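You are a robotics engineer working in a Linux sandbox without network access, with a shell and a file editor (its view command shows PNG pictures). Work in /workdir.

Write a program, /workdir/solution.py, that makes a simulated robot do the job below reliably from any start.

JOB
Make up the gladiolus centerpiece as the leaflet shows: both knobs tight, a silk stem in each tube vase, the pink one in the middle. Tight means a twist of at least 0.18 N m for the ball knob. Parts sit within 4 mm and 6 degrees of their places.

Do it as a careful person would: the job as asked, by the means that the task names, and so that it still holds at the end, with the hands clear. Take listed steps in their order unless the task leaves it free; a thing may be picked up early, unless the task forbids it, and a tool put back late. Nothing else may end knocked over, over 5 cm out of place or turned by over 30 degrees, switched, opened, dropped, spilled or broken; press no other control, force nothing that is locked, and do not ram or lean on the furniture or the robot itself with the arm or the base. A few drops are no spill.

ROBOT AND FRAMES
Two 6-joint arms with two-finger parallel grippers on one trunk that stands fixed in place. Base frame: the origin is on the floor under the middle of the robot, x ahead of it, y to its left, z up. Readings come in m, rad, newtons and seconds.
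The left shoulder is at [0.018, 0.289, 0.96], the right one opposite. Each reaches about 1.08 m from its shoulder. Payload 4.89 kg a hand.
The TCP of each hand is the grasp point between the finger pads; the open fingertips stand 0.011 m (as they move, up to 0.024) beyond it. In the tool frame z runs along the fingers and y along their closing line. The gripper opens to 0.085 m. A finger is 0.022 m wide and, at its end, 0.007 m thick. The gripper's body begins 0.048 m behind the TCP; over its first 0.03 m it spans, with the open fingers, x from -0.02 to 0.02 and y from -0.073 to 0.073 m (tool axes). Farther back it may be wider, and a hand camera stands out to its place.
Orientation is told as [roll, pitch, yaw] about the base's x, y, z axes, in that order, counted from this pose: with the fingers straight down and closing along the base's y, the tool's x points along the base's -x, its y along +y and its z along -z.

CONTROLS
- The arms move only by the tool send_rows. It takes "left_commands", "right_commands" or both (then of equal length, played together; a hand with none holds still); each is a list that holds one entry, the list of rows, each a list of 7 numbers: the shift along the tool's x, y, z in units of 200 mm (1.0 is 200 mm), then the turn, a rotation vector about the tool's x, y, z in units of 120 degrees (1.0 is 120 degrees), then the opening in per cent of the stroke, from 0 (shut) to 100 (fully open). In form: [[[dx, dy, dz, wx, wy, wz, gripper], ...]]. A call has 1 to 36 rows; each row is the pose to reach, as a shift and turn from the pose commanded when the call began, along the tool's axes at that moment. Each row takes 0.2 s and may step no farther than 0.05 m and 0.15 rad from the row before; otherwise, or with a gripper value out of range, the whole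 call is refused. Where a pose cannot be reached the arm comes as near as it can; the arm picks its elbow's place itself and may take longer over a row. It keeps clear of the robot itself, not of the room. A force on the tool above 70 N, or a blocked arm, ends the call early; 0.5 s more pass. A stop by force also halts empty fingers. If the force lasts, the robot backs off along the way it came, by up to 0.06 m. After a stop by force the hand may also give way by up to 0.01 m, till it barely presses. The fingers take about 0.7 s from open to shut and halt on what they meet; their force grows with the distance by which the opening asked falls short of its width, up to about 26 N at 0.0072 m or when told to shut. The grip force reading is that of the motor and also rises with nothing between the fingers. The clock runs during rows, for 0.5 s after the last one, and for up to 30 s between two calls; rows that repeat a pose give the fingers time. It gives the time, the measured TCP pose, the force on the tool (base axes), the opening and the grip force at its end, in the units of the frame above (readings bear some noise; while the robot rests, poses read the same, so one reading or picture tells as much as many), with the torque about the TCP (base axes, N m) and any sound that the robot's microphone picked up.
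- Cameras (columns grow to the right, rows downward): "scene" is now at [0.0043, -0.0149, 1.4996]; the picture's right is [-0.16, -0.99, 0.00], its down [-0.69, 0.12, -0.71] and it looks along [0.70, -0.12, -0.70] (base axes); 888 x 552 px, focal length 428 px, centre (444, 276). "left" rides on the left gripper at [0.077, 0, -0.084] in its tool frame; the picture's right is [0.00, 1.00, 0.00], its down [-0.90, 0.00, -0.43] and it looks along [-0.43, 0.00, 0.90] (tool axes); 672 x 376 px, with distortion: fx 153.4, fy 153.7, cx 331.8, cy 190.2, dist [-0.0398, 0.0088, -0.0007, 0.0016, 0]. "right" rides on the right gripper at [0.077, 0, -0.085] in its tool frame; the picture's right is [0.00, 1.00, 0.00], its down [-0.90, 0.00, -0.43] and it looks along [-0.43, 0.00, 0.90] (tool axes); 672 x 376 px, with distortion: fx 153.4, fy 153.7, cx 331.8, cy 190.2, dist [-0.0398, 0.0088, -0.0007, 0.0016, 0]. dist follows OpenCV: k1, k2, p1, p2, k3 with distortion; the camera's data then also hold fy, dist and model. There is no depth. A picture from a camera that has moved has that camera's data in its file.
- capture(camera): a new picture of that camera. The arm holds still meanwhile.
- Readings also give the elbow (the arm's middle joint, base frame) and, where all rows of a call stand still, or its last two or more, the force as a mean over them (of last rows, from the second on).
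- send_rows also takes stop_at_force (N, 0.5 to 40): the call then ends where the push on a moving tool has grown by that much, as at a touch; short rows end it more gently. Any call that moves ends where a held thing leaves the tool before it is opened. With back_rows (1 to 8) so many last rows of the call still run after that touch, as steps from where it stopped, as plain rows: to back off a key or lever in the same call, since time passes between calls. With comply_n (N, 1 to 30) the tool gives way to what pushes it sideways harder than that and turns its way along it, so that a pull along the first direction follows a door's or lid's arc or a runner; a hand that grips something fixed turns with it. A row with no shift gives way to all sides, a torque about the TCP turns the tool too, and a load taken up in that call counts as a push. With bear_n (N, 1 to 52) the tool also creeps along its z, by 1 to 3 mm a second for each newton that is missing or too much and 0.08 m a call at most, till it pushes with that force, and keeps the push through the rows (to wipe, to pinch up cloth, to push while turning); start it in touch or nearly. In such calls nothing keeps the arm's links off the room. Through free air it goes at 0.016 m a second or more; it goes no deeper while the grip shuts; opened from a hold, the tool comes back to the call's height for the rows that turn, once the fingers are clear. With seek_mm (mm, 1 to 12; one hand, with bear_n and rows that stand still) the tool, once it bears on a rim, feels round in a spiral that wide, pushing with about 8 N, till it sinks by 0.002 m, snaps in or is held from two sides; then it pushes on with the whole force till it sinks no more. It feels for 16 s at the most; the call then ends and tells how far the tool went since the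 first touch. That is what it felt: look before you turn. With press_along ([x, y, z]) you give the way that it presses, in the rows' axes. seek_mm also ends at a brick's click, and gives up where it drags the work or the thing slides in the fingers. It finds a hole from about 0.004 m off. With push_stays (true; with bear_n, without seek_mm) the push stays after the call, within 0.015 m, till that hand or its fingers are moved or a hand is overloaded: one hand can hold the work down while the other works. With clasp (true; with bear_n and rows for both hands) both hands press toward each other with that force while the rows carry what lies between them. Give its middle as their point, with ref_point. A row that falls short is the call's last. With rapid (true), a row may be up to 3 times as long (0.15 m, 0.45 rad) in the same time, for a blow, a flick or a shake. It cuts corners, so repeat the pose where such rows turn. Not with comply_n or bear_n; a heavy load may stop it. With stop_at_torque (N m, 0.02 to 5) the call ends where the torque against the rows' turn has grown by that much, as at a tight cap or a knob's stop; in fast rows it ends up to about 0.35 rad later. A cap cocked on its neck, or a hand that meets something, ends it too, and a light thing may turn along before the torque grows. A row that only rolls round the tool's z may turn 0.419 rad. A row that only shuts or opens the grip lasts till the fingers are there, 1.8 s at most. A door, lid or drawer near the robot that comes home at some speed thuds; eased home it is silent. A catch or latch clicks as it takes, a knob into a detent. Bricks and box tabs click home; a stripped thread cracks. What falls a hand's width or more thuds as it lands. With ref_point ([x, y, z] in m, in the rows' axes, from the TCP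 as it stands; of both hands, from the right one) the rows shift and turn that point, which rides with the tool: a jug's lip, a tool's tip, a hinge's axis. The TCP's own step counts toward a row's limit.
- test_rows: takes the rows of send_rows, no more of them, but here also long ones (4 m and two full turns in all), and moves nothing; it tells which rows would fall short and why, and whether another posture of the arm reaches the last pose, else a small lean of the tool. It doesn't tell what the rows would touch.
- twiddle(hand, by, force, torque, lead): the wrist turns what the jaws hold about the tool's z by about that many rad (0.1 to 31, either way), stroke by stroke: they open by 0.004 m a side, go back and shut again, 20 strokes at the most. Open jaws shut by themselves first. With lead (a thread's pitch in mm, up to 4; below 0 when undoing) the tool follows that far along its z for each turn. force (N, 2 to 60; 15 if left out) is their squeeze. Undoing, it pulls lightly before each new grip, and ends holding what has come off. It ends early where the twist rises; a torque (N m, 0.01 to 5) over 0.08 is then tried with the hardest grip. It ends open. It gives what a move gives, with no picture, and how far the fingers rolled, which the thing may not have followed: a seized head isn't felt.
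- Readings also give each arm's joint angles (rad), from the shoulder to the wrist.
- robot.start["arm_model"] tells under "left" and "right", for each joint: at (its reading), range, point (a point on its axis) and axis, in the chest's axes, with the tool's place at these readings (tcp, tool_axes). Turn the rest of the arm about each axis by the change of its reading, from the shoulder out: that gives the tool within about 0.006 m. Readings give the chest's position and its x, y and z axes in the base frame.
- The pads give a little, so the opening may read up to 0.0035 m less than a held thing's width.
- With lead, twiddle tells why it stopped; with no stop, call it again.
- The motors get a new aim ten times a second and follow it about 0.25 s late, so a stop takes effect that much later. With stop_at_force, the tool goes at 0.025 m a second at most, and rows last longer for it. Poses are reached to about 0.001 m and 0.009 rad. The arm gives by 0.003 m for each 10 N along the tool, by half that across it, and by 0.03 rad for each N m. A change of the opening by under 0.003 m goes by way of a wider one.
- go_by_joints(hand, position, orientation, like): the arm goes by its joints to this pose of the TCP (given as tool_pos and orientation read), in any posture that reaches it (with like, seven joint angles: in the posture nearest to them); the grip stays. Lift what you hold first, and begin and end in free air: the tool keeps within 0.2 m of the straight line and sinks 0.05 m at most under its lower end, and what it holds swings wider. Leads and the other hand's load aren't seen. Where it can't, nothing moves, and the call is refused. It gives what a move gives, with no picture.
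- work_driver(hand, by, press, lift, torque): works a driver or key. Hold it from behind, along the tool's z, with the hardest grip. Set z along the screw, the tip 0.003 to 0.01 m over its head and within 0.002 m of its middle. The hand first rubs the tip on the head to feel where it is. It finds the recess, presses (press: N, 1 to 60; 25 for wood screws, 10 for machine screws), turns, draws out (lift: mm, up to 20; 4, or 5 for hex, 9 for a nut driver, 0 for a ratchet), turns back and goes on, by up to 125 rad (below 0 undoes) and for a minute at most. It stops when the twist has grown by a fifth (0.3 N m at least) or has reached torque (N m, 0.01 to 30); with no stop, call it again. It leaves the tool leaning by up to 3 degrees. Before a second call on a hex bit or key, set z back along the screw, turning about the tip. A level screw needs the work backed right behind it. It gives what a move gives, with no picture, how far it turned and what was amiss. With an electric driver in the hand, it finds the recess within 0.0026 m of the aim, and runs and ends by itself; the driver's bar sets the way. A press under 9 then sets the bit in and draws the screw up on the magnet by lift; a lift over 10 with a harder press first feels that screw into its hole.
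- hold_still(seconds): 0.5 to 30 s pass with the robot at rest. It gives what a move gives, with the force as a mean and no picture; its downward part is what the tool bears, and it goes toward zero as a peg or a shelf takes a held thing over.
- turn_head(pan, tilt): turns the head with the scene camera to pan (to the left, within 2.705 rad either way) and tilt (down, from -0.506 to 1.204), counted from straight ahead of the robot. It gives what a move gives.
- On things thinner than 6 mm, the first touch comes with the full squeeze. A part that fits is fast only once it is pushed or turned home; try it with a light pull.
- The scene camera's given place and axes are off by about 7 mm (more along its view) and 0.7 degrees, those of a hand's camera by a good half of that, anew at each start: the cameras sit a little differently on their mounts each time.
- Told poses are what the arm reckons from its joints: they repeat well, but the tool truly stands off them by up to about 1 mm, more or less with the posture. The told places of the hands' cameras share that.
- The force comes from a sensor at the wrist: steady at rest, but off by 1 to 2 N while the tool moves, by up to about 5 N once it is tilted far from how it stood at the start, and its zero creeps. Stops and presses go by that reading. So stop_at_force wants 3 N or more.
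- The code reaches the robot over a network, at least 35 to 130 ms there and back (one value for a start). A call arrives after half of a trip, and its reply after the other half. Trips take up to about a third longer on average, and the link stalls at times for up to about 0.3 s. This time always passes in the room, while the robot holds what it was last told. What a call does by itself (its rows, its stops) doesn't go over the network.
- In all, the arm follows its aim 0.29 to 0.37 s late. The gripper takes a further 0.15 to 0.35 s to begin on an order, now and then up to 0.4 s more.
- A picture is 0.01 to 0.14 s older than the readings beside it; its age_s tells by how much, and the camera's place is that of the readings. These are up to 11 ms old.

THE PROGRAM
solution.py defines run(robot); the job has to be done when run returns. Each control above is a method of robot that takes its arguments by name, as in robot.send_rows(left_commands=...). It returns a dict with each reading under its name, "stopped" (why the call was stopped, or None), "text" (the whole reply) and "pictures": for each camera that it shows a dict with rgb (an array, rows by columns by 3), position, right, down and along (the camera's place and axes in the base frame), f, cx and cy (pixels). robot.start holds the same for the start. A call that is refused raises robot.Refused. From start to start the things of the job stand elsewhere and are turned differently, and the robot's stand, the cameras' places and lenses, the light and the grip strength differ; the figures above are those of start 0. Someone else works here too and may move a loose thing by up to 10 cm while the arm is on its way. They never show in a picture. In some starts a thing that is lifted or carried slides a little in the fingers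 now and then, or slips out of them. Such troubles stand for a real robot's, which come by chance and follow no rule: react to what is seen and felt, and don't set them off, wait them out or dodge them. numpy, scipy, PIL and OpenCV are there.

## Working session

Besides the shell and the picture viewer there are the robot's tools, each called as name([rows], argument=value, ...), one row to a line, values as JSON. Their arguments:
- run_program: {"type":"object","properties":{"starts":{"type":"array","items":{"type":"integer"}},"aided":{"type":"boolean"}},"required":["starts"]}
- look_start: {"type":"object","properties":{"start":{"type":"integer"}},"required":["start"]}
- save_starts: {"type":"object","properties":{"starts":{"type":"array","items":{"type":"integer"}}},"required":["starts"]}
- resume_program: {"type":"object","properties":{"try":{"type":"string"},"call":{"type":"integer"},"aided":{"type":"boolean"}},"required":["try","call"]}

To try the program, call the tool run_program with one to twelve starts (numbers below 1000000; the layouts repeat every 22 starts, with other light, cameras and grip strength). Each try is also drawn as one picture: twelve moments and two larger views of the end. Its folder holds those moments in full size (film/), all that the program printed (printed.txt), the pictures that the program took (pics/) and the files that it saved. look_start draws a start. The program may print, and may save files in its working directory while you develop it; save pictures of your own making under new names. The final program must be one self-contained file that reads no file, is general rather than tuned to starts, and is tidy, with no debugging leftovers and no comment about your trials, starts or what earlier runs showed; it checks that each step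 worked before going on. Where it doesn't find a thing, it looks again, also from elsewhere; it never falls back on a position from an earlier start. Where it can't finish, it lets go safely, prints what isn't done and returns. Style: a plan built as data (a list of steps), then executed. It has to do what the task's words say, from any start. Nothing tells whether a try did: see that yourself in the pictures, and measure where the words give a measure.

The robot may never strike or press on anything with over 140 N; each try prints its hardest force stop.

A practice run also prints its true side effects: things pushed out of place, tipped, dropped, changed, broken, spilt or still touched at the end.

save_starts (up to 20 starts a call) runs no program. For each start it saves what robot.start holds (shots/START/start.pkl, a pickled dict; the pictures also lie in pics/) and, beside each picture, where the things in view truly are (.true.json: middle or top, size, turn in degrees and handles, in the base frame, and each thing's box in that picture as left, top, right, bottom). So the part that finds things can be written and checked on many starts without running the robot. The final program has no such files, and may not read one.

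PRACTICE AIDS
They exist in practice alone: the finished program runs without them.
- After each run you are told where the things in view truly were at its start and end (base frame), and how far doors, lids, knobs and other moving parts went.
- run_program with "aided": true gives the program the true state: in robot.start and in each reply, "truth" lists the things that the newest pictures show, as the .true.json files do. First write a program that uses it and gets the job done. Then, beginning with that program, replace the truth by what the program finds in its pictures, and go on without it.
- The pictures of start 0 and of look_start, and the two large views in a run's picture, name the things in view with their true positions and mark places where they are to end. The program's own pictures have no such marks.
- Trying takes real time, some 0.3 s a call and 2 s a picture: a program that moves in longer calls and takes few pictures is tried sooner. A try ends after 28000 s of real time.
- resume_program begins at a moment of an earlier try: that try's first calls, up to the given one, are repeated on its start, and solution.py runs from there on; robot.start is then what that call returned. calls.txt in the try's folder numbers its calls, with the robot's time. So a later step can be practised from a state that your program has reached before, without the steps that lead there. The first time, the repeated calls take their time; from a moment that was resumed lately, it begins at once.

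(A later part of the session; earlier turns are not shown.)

View /workdir/v/z.png

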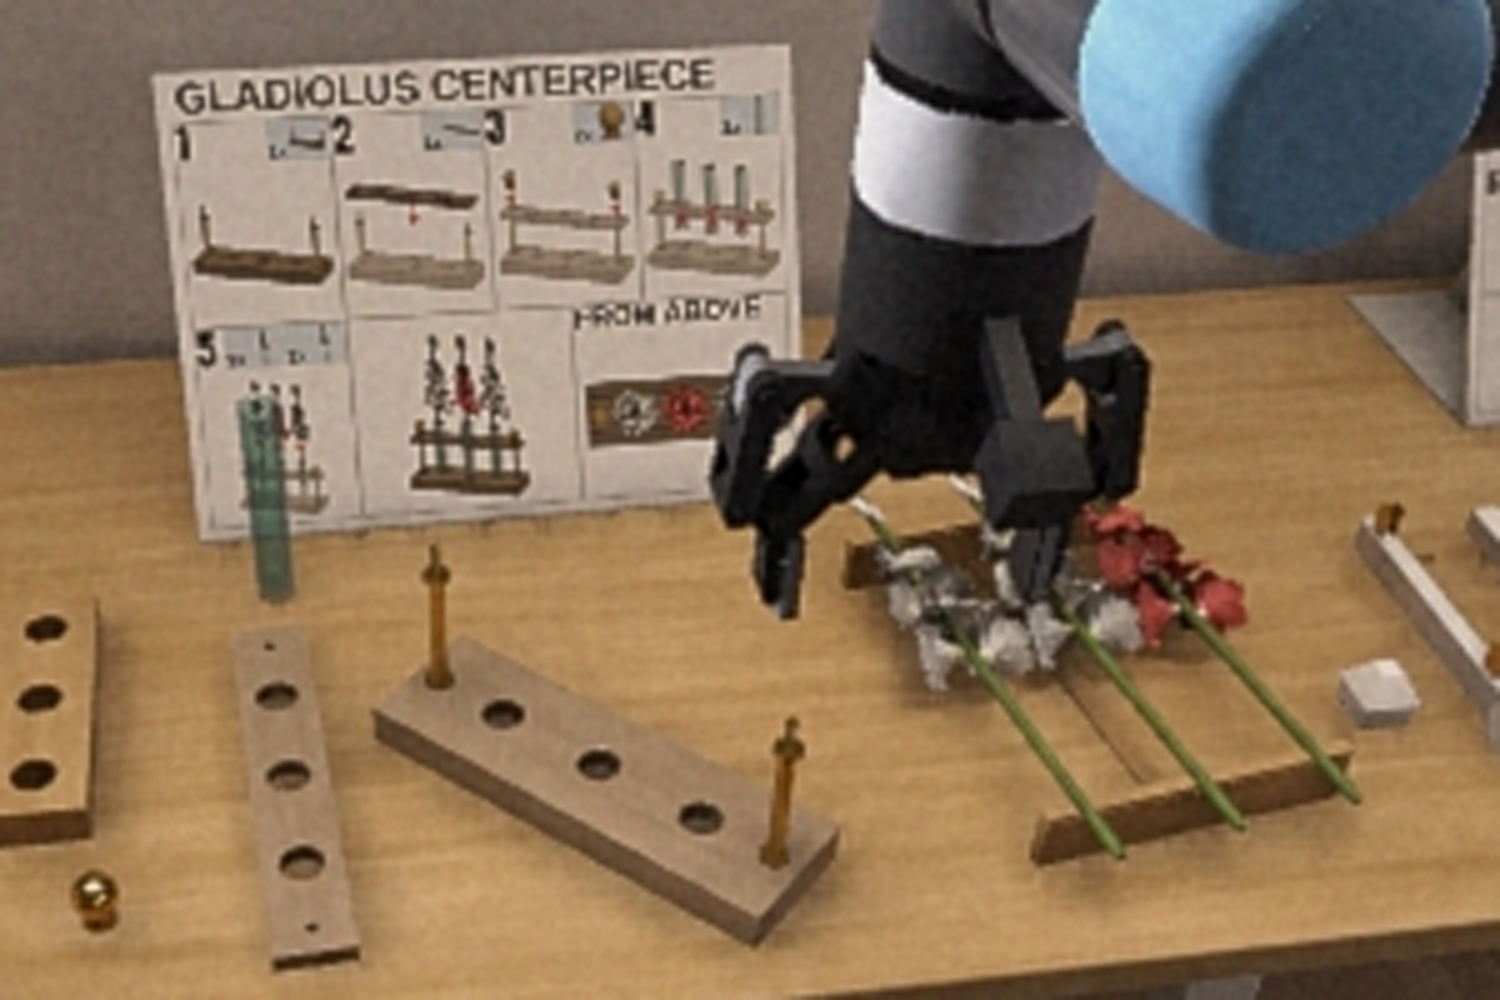

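View /workdir/v/ov0.png

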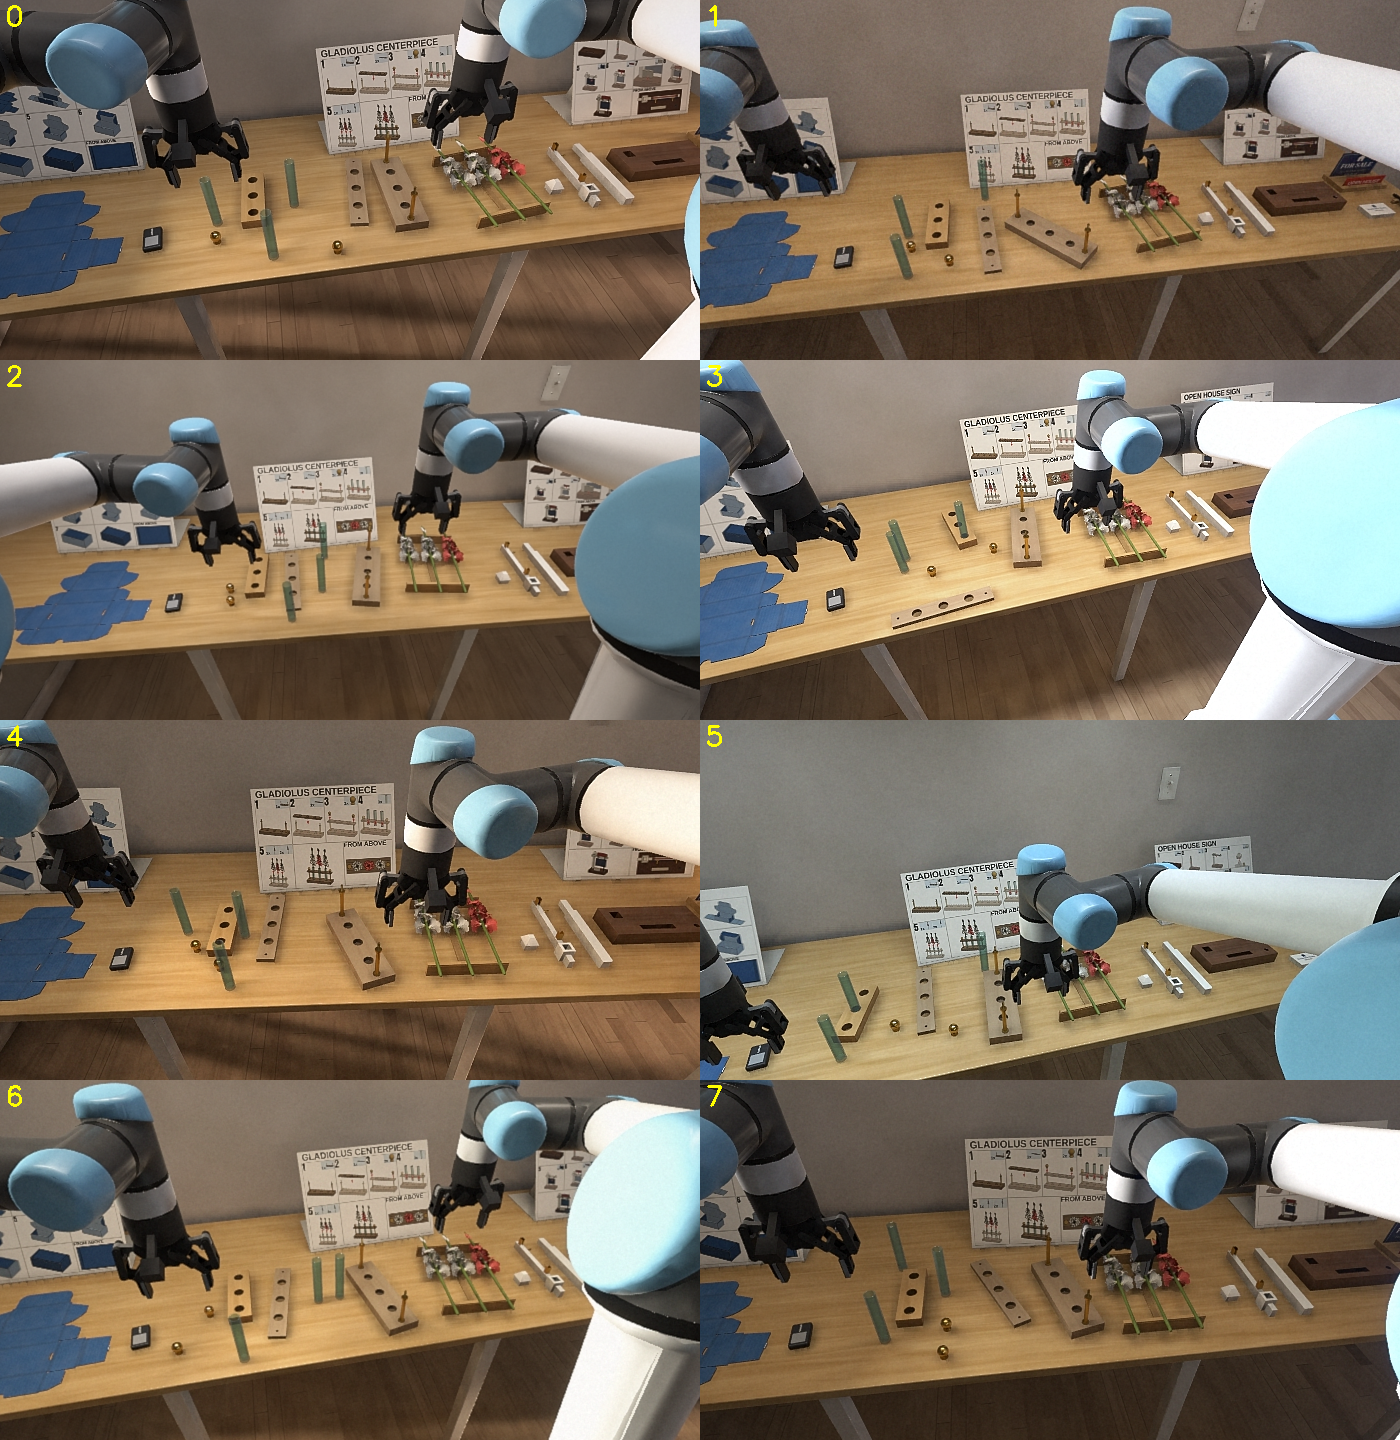

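View /workdir/v/ov8.png

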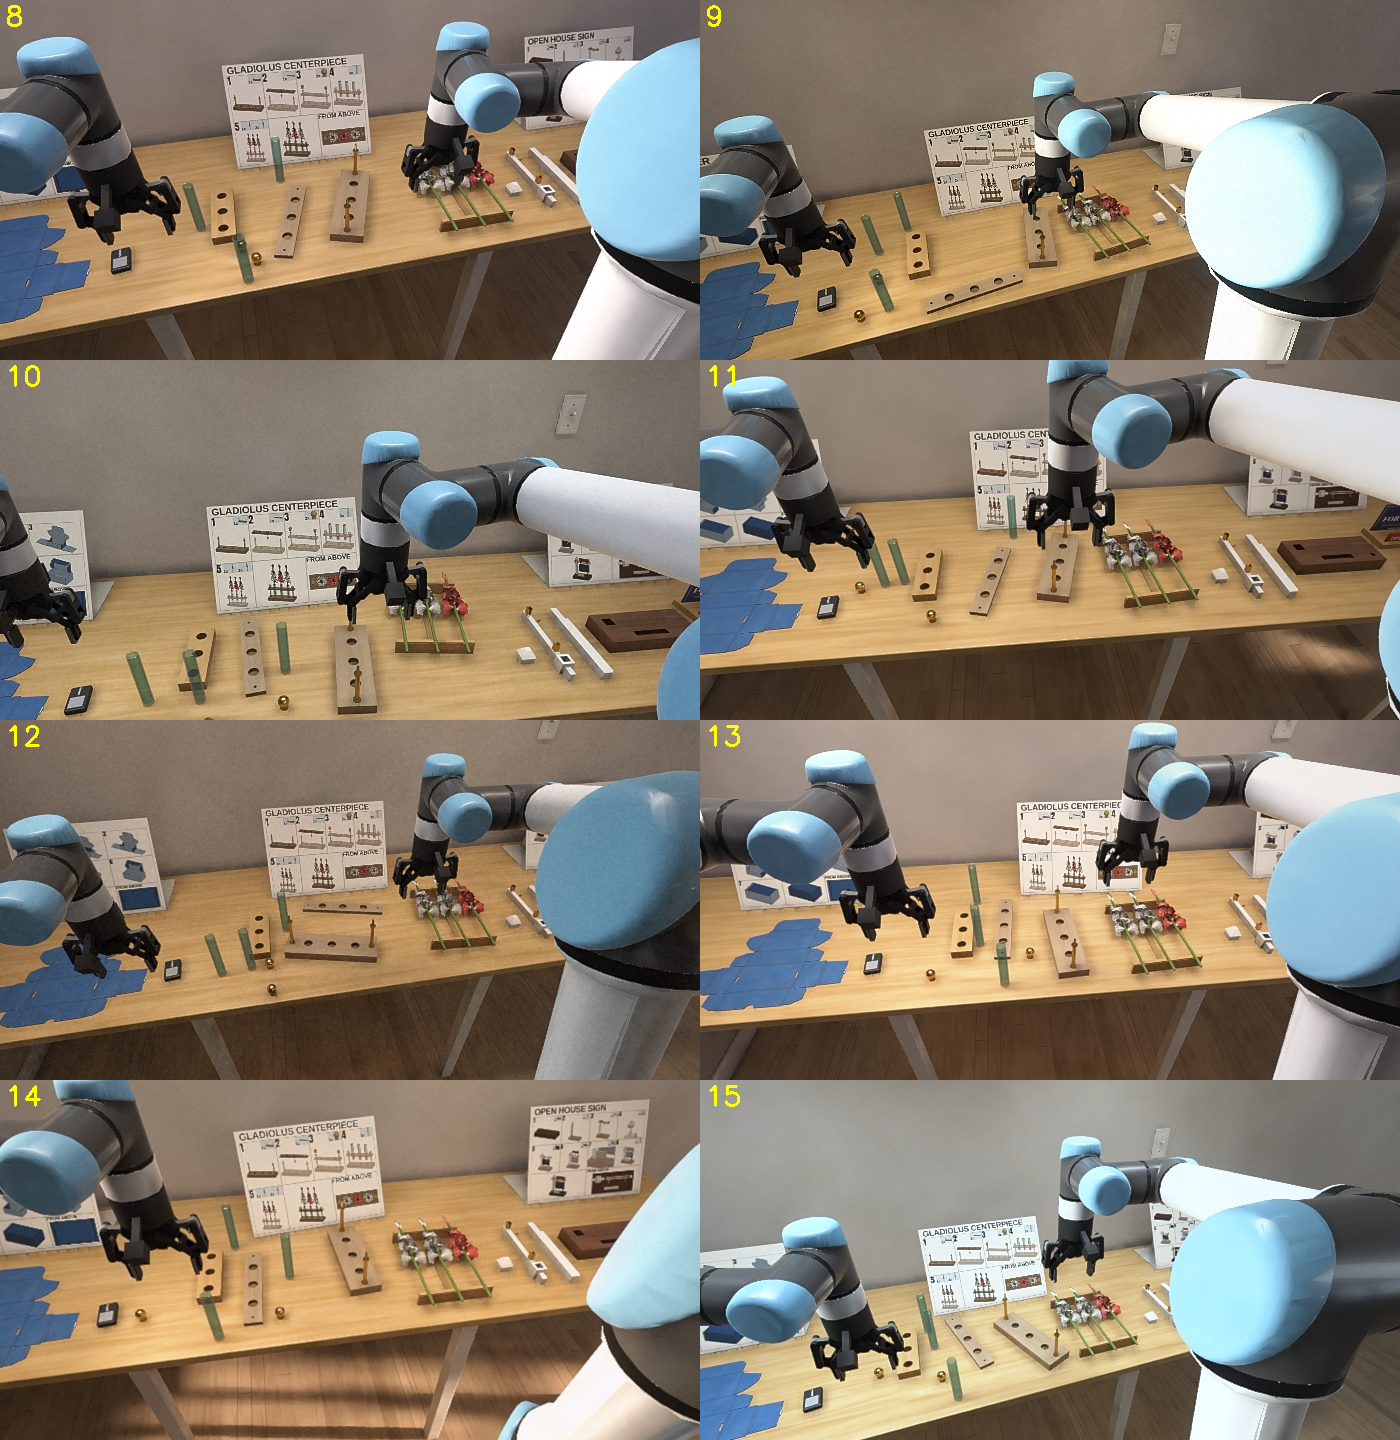

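View /workdir/v/ov16.png

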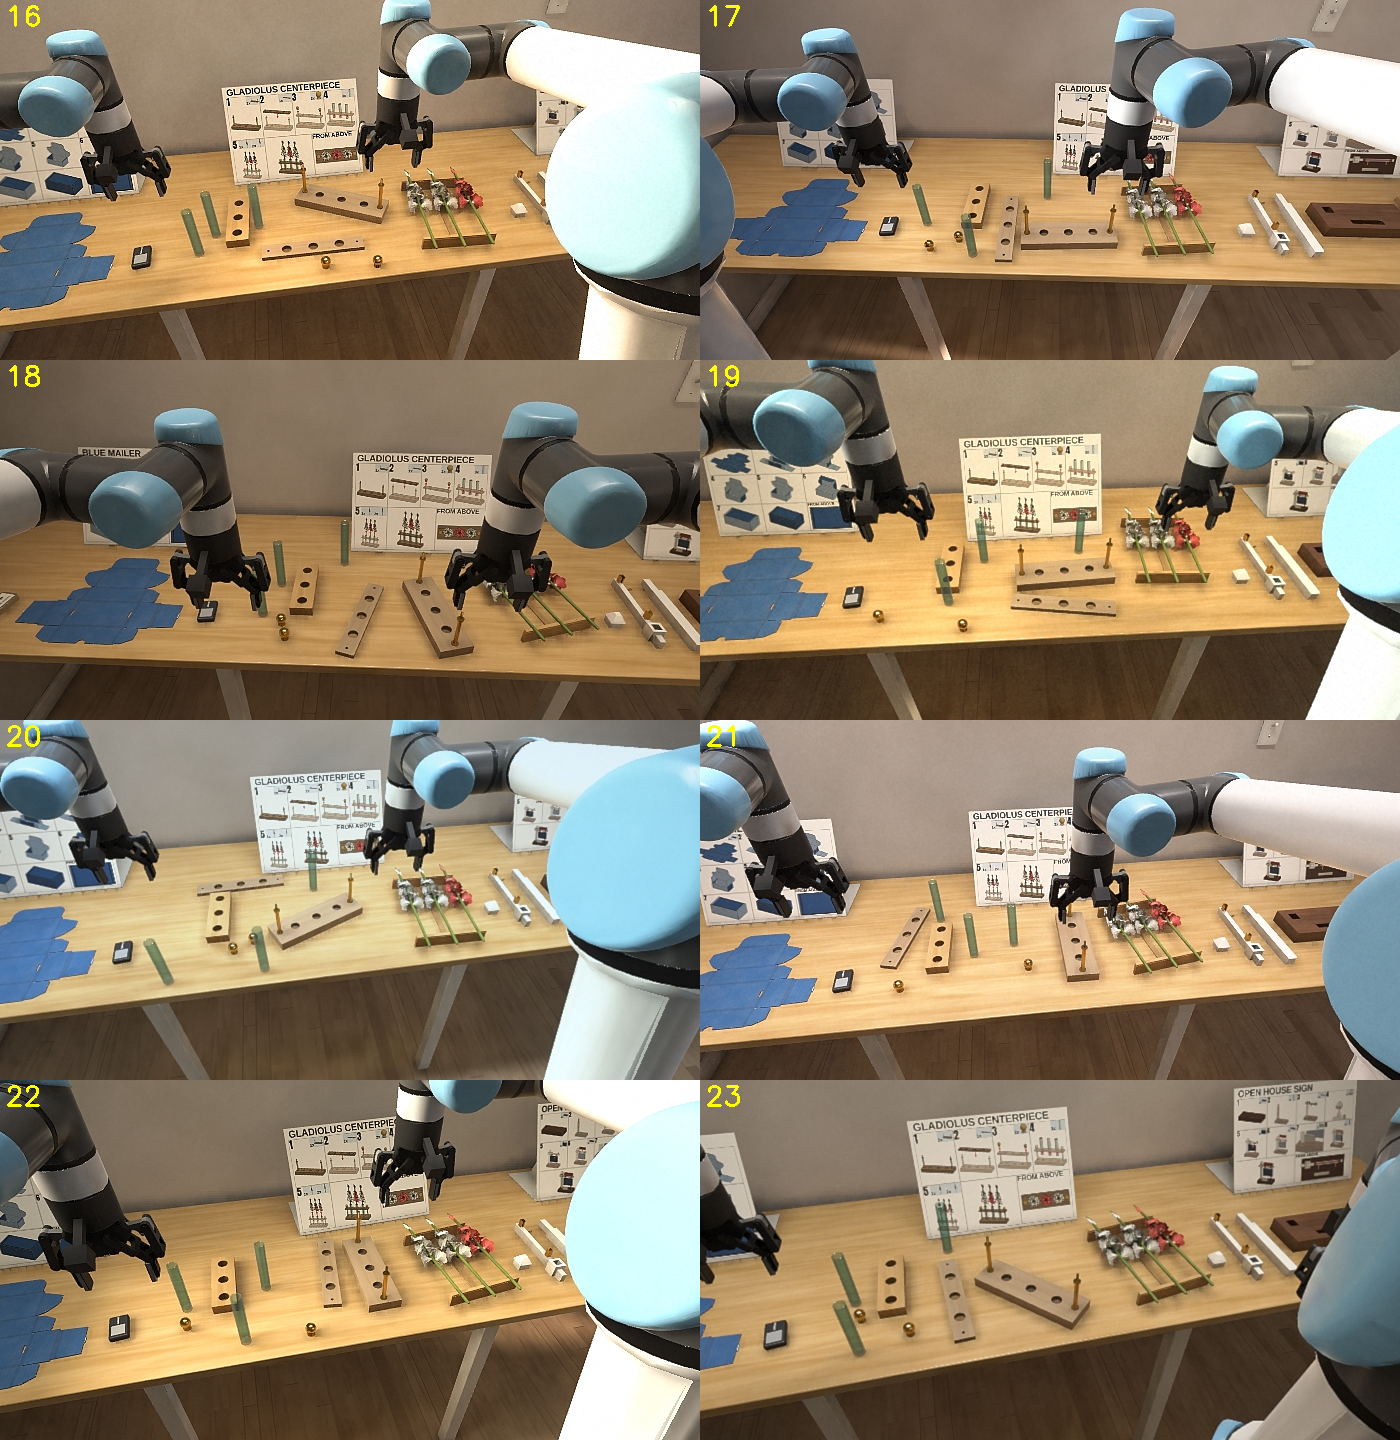

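```bash
cd /workdir; mkdir -p src; cat > src/explib.py <<'E'
import numpy as np, cv2, pickle, os, time
from scipy.spatial.transform import Rotation as Rot
R0=np.diag([-1.,1,-1])
def rpy(r,p,y): return Rot.from_euler('xyz',[r,p,y]).as_matrix()@R0
class H:
    def __init__(s,robot,side):
        s.r=robot; s.side=side; s.sync(robot.start); s.g=100
    def sync(s,d):
        s.p=np.array(d[s.side+'_tool_pos']); s.R=rpy(*d[s.side+'_orientation'])
    def go(s,p=None,R=None,g=None,step=0.04,hold=0,**kw):
        p=s.p if p is None else np.array(p,float); R=s.R if R is None else R
        if g is not None: s.g=g
        w=Rot.from_matrix(s.R.T@R).as_rotvec(); d=s.R.T@(p-s.p)
        n=int(max(1,np.ceil(np.linalg.norm(d)/step),np.ceil(np.linalg.norm(w)/0.13)))
        rows=[list(d*k/n/0.2)+list(w*k/n/np.radians(120))+[s.g] for k in list(range(1,n+1))+[n]*hold]
        out=s.r.send_rows(**{s.side+'_commands':[[[float(x) for x in r] for r in rows]]},**kw)
        s.p=p; s.R=R
        m=np.array(out[s.side+'_tool_pos']); Rm=rpy(*out[s.side+'_orientation'])
        print(s.side,'t',out['time'],'err mm',np.round((m-p)*1000,1),'rot',np.round(Rot.from_matrix(Rm@R.T).as_rotvec(),4),out['stopped'],list(out.get('pictures',{})),'F',out[s.side+'_force'],'w',out[s.side+'_grip_width'])
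        if out['stopped']: s.sync(out)
        return out
shots=[]
def snap(robot,cam,tag):
    o=robot.capture(camera=cam); o['tag']=tag; shots.append(o); return o
def save():
    pickle.dump(shots,open('shots.pkl','wb'))
E
cat src/explib.py > solution.py; cat >> solution.py <<'E'
def run(robot):
    print(os.getcwd(), [a for a in dir(robot) if not a.startswith('__')])
    L=H(robot,'left'); R=H(robot,'right')
    o=L.go([0.45,0.6,1.15]); print(o['text'])
    o=R.go([0.45,-0.65,1.15])
    o=snap(robot,'scene','clear'); print(o['text'])
    # start 1: base 0.76,-0.173 yaw 44 ; rail 0.79,0.003
    R.go([0.80,-0.173,1.0]); snap(robot,'right','base')
    R.go([0.79,-0.173,0.90]); snap(robot,'right','base low')
    R.go([0.80,-0.02,0.95]); 
    R.go([0.84,0.0,0.84]); snap(robot,'right','rail')
    R.go([0.84,0.0,1.0]); 
    R.go([0.86,-0.48,1.0]); 
    R.go([0.86,-0.48,0.88]); snap(robot,'right','stems')
    R.go([0.74,-0.49,0.83]); snap(robot,'right','stems low')
    R.go([0.74,-0.49,1.0]);
    R.go([0.8,-0.3,1.05],rpy(0,-0.9,0));
    R.go([1.02,-0.14,0.97],rpy(0,-0.9,0)); snap(robot,'right','leaflet')
    R.go([0.7,-0.4,1.15],rpy(0,0,0))
    L.go([0.7,0.2,1.05])
    L.go([0.71,0.214,0.92]); snap(robot,'left','tube')
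    L.go([0.73,0.108,0.95]);
    L.go([0.73,0.108,0.81]); snap(robot,'left','knob')
    L.go([0.73,0.108,1.0]);
    save()
E
```

```text
(no output)
```

run_program(starts=[1], aided=true)

```text
start 1: the program ran to its end; ended at 46 s after 28 calls; force stops 0; side effects: none; picture: runs/004_start1/film.png
truly, at the start (base frame, m): vase stand base middle [0.76, -0.173, 0.804], turned 44.0 degrees; top rail middle [0.79, 0.003, 0.746], turned 3.0 degrees; tube vase middle [0.674, 0.214, 0.812], turned 87.0 degrees; silk gladiolus middle [0.827, -0.484, 0.776], turned -81.0 degrees; tube vase middle [0.827, 0.229, 0.812], turned 173.0 degrees; silk gladiolus middle [0.839, -0.558, 0.776], turned -81.0 degrees; tube vase middle [0.975, 0.004, 0.812], turned -166.0 degrees; silk gladiolus middle [0.816, -0.41, 0.776], turned -81.0 degrees; ball knob middle [0.769, 0.214, 0.757], turned -154.0 degrees; ball knob middle [0.703, 0.108, 0.757], turned -91.0 degrees; garage door remote middle [0.76, 0.39, 0.748], turned 7.0 degrees; blue mailer right inner wall middle [0.745, 0.493, 0.741], turned to -0.0 degrees (shut 90.0, open 0.0); blue mailer right wall top middle [0.745, 0.525, 0.741], turned to -0.0 degrees (shut 90.0, open 0.0); blue mailer right front ear middle [0.671, 0.57, 0.741], turned to -0.0 degrees (shut 90.0, open 0.0); blue mailer right outer wall middle [0.745, 0.557, 0.741], turned to -0.0 degrees (shut 90.0, open 0.0); tube holder middle [0.86, 0.145, 0.753], turned -90.0 degrees
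truly, at the end (base frame, m): vase stand base middle [0.76, -0.173, 0.804], turned 44.0 degrees; top rail middle [0.79, 0.003, 0.746], turned 3.0 degrees; tube vase middle [0.674, 0.214, 0.812], turned 87.0 degrees; silk gladiolus middle [0.827, -0.484, 0.776], turned -81.0 degrees; tube vase middle [0.827, 0.229, 0.812], turned 173.0 degrees; silk gladiolus middle [0.839, -0.558, 0.776], turned -81.0 degrees; tube vase middle [0.975, 0.004, 0.812], turned -166.0 degrees; silk gladiolus middle [0.816, -0.41, 0.776], turned -81.0 degrees; ball knob middle [0.769, 0.214, 0.757], turned -154.0 degrees; ball knob middle [0.703, 0.108, 0.757], turned -91.0 degrees; tube holder middle [0.86, 0.145, 0.753], turned -90.0 degrees; garage door remote middle [0.76, 0.39, 0.748], turned 7.0 degrees; stem rest middle [0.819, -0.485, 0.759], turned -81.0 degrees
truly, parts that move: blue mailer right inner wall turns from 90 (shut) to 0 (open) degrees: -0 at the start, -0 to -0 on the way, -0 at the end; blue mailer right wall top turns from 90 (shut) to 0 (open) degrees: -0 at the start, -0 to -0 on the way, -0 at the end; blue mailer right front ear turns from 90 (shut) to 0 (open) degrees: -0 at the start, -0 to -0 on the way, -0 at the end; blue mailer right outer wall turns from 90 (shut) to 0 (open) degrees: -0 at the start, -0 to -0 on the way, -0 at the end
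.003, -0.003, -0.002]
left_force: [0.4, -0.1, 0.2]
left_wrist_torque: [0.03, 0.06, 0.0]
left_grip_width: 0.0851
left_grip_force: 0.0
left_joint angles: [-0.756, -0.201, 0.0, 1.733, 1.532, 1.566, -0.756]
left_elbow: [0.003, 0.3569, 1.3761]
right_tool_pos: [0.5094, -0.2338, 1.0926]
right_orientation: [0.0, 0.0, 0.002]
right_force: [-0.1, 0.2, 0.0]
right_wrist_torque: [-0.03, -0.02, 0.0]
right_grip_width: 0.0851
right_grip_force: 0.1
right_joint angles: [0.113, -0.051, 0.0, 1.749, 1.7, 1.571, 0.113]
right_elbow: [0.038, -0.4149, 1.3839]
left joints allow a turn about the tool's z of: [2.269, -3.665]
chest position: [0.0001, 0.0001, 0.9599]
chest axes: [[1.0, 0.0001, 0.0], [-0.0001, 1.0, 0.0], [0.0, 0.0, 1.0]]
head pan, tilt: [-0.155, 0.726]
right t 5.3 err mm [-0.7  0.6  0.5] rot [0.003 0.    0.   ] None [] F [0.2, 0.8, 0.0] w 0.0851
taken
right t 9.3 err mm [ 0.   0.9 -0.3] rot [-0.004  0.002  0.   ] None [] F [0.0, 0.2, 0.5] w 0.0851
right t 10.8 err mm [0.  0.6 0.2] rot [0. 0. 0.] None [] F [0.6, 0.6, -0.4] w 0.0851
right t 12.5 err mm [ 0.4  0.1 -0.3] rot [-0.002 -0.    -0.002] None [] F [-0.1, -0.6, 0.7] w 0.0851
right t 13.9 err mm [ 0.5  0.1 -0.1] rot [0. 0. 0.] None [] F [0.4, 0.2, 0.2] w 0.0851
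right t 15.7 err mm [ -0.7  -0.8 -19.2] rot [ 0.002 -0.004 -0.002] None [] F [0.1, -0.1, -0.2] w 0.0851
right t 19.1 err mm [ -1.6  -0.9 -19.7] rot [ 0.004 -0.006 -0.002] None [] F [0.1, 0.3, 0.8] w 0.0851
right t 20.4 err mm [ -0.9  -0.7 -19.3] rot [ 0.002 -0.006  0.   ] None [] F [-0.1, 0.4, 0.7] w 0.0851
right t 21.9 err mm [ -0.5  -0.3 -20.2] rot [ 0.001 -0.007 -0.002] None [] F [0.6, -0.3, 0.5] w 0.0851
right t 24.5 err mm [ -0.2  -0.6 -20.8] rot [ 0.002 -0.005 -0.002] None [] F [-0.2, -0.5, 0.5] w 0.0851
right t 26.6 err mm [ -1.2  -0.5 -20.2] rot [ 0.0012 -0.006  -0.0034] None [] F [-2.2, -0.3, 2.0] w 0.0851
right t 29.7 err mm [ -0.6  -1.9 -18.3] rot [ 0.0018 -0.006  -0.0026] None [] F [-2.5, 0.1, 1.5] w 0.0851
right t 33.0 err mm [ -1.8  -1.4 -19.9] rot [-0.    -0.007 -0.002] None [] F [-0.3, 0.8, 0.4] w 0.0851
left t 37.1 err mm [-0.9  1.4  0.2] rot [0. 0. 0.] None [] F [-0.2, -0.4, 0.0] w 0.0851
left t 39.4 err mm [0.2 0.2 0.9] rot [0. 0. 0.] None [] F [-0.2, -0.4, 0.2] w 0.0851
left t 41.6 err mm [-0.2  1.3  0.1] rot [0. 0. 0.] None [] F [0.2, -0.2, 0.5] w 0.0851
left t 43.9 err mm [-0.1 -0.2  1. ] rot [0. 0. 0.] None [] F [0.0, -0.2, -0.1] w 0.0851
left t 45.6 err mm [-0.5  1.2  0.8] rot [-0.002 -0.002 -0.   ] None [] F [0.4, -0.3, -0.2] w 0.0851
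```

```bash
cd /workdir; ls -R runs/004_start1; head -c 1500 runs/004_start1/printed.txt; cat runs/004_start1/calls.txt | head -12; python3 -c "
import cv2,numpy as np,pickle
S=pickle.load(open('runs/004_start1/shots.pkl','rb'))
print(S[1].keys()); print(S[1].get('truth'))
ims=[cv2.resize(list(s['pictures'].values())[0]['rgb'][:,:,::-1],None,fx=2,fy=2,interpolation=cv2.INTER_CUBIC) for s in S[1:]]
for k in range(0,8,2): cv2.imwrite(f'v/a{k}.png',np.vstack(ims[k:k+2]))
"
```

```text
runs/004_start1:
calls.txt
film
film.png
pics
printed.txt
shots.pkl
solution.py

runs/004_start1/film:
00_0s.png
01_5s.png
02_5s.png
03_5s.png
04_11s.png
05_19s.png
06_25s.png
07_30s.png
08_37s.png
09_37s.png
10_44s.png
11_46s.png

runs/004_start1/pics:
000_left.json
000_left.png
000_right.json
000_right.png
000_scene.json
000_scene.png
004_scene.json
004_scene.png
006_right.json
006_right.png
009_right.json
009_right.png
012_right.json
012_right.png
017_right.json
017_right.png
019_right.json
019_right.png
025_right.json
025_right.png
030_left.json
030_left.png
034_left.json
034_left.png
/workdir/runs/004_start1 ['Refused', '_answer', '_n', 'start']
left t 2.5 err mm [-0.9  0.5 -0.2] rot [-0.003 -0.003 -0.002] None [] F [0.4, -0.1, 0.2] w 0.0851
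time: 2.5
left_tool_pos: [0.4491, 0.6005, 1.1498]
left_orientation: [-0.003, -0.003, -0.002]
left_force: [0.4, -0.1, 0.2]
left_wrist_torque: [0.03, 0.06, 0.0]
left_grip_width: 0.0851
left_grip_force: 0.0
left_joint angles: [-0.756, -0.201, 0.0, 1.733, 1.532, 1.566, -0.756]
left_elbow: [0.003, 0.3569, 1.3761]
right_tool_pos: [0.5094, -0.2338, 1.0926]
right_orientation: [0.0, 0.0, 0.002]
right_force: [-0.1, 0.2, 0.0]
right_wrist_torque: [-0.03, -0.02, 0.0]
right_grip_width: 0.0851
right_grip_force: 0.1
right_joint angles: [0.113, -0.051, 0.0, 1.749, 1.7, 1.571, 0.113]
right_elbow: [0.038, -0.4149, 1.3839]
left joints allow a turn about the tool's z of: [2.269, -3.665]
chest position: [0.0001, 0.0001, 0.9599]
chest axes: [[1.0, 0.0001, 0.0], [-0.0001, 1.0, 0.0], [0.0, 0.0, 1.0]]
head pan, tilt: [-0.155, 0.726]
right t 5.3 err mm [-0.7  0.6  0.5] rot [0.003 0.    0.   ] None [] F [0.2, 0.8, 0.0] w 0.0851
taken
right t 9.3 err mm [ 0.   0.9 -0.3] rot [-0.004  0.002  0.   ] None [] F [0.0, 0.2, 0.5] w 0.0851
right t 10.8 err mm [0.  0.6 0.2] rot [0. 0. 0.] None [] F [0.6, 0.6, -0.4] w 0.0851
right t 12.5 err mm [ 0.4  0.1 -0.3] rot [-0.002 -0.    -0.002] None [] F [-0.1, -0.6, 0.7] w 0.0851
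right t 13.9 err mm [ 0.5  0.1 -0.1] rot [0. 0. 0.] None [] F [0.4, 0.2, 0.2] w 0.0851
right t 15.7 err mm [ -0.7  -0.8 -19.2] rot [ 0.1 2.5 s send_rows
2 5.3 s send_rows
3 5.4 s capture
4 9.3 s send_rows
5 9.4 s capture
6 10.8 s send_rows
7 10.9 s capture
8 12.5 s send_rows
9 13.9 s send_rows
10 14.0 s capture
11 15.7 s send_rows
12 19.1 s send_rows
dict_keys(['stopped', 'text', 'taken', 'truth', 'pictures', 'tag'])
[{'name': 'vase stand base', 'centre': [0.76, -0.173, 0.804], 'size': [0.27, 0.085, 0.128], 'yaw': 44.0, 'tilt': 0, 'foot_top_z': [0.74, 0.868]}, {'name': 'top rail', 'centre': [0.79, 0.003, 0.746], 'size': [0.27, 0.046, 0.012], 'yaw': 3.0, 'tilt': 0, 'foot_top_z': [0.74, 0.752]}, {'name': 'tube vase', 'centre': [0.674, 0.214, 0.812], 'size': [0.025, 0.025, 0.145], 'yaw': 87.0, 'tilt': 0, 'foot_top_z': [0.74, 0.885]}, {'name': 'silk gladiolus', 'centre': [0.827, -0.484, 0.776], 'size': [0.068, 0.064, 0.358], 'yaw': -81.0, 'tilt': 90, 'foot_top_z': [0.739, 0.813]}, {'name': 'tube vase', 'centre': [0.827, 0.229, 0.812], 'size': [0.025, 0.025, 0.145], 'yaw': 173.0, 'tilt': 0, 'foot_top_z': [0.74, 0.885]}, {'name': 'silk gladiolus', 'centre': [0.839, -0.558, 0.776], 'size': [0.068, 0.064, 0.358], 'yaw': -81.0, 'tilt': 90, 'foot_top_z': [0.739, 0.813]}, {'name': 'tube vase', 'centre': [0.975, 0.004, 0.812], 'size': [0.025, 0.025, 0.145], 'yaw': -166.0, 'tilt': 0, 'foot_top_z': [0.74, 0.885]}, {'name': 'silk gladiolus', 'centre': [0.816, -0.41, 0.776], 'size': [0.068, 0.064, 0.358], 'yaw': -81.0, 'tilt': 90, 'foot_top_z': [0.739, 0.813]}, {'name': 'ball knob', 'centre': [0.769, 0.214, 0.757], 'size': [0.026, 0.026, 0.033], 'yaw': -154.0, 'tilt': 0, 'foot_top_z': [0.74, 0.773]}, {'name': 'ball knob', 'centre': [0.703, 0.108, 0.757], 'size': [0.026, 0.026, 0.033], 'yaw':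 -91.0, 'tilt': 0, 'foot_top_z': [0.74, 0.773]}, {'name': 'leaflet', 'centre': [1.13, -0.157, 0.873], 'size': [0.42, 0.193, 0.265], 'yaw': -90.0, 'tilt': 0, 'foot_top_z': [0.74, 1.005]}, {'name': 'stem rest', 'centre': [0.819, -0.485, 0.759], 'size': [0.198, 0.27, 0.039], 'yaw': -81.0, 'tilt': 0, 'foot_top_z': [0.74, 0.779]}, {'name': 'tube holder', 'centre': [0.86, 0.145, 0.753], 'size': [0.06, 0.19, 0.026], 'yaw': -90.0, 'tilt': 0, 'foot_top_z': [0.74, 0.766]}]
```

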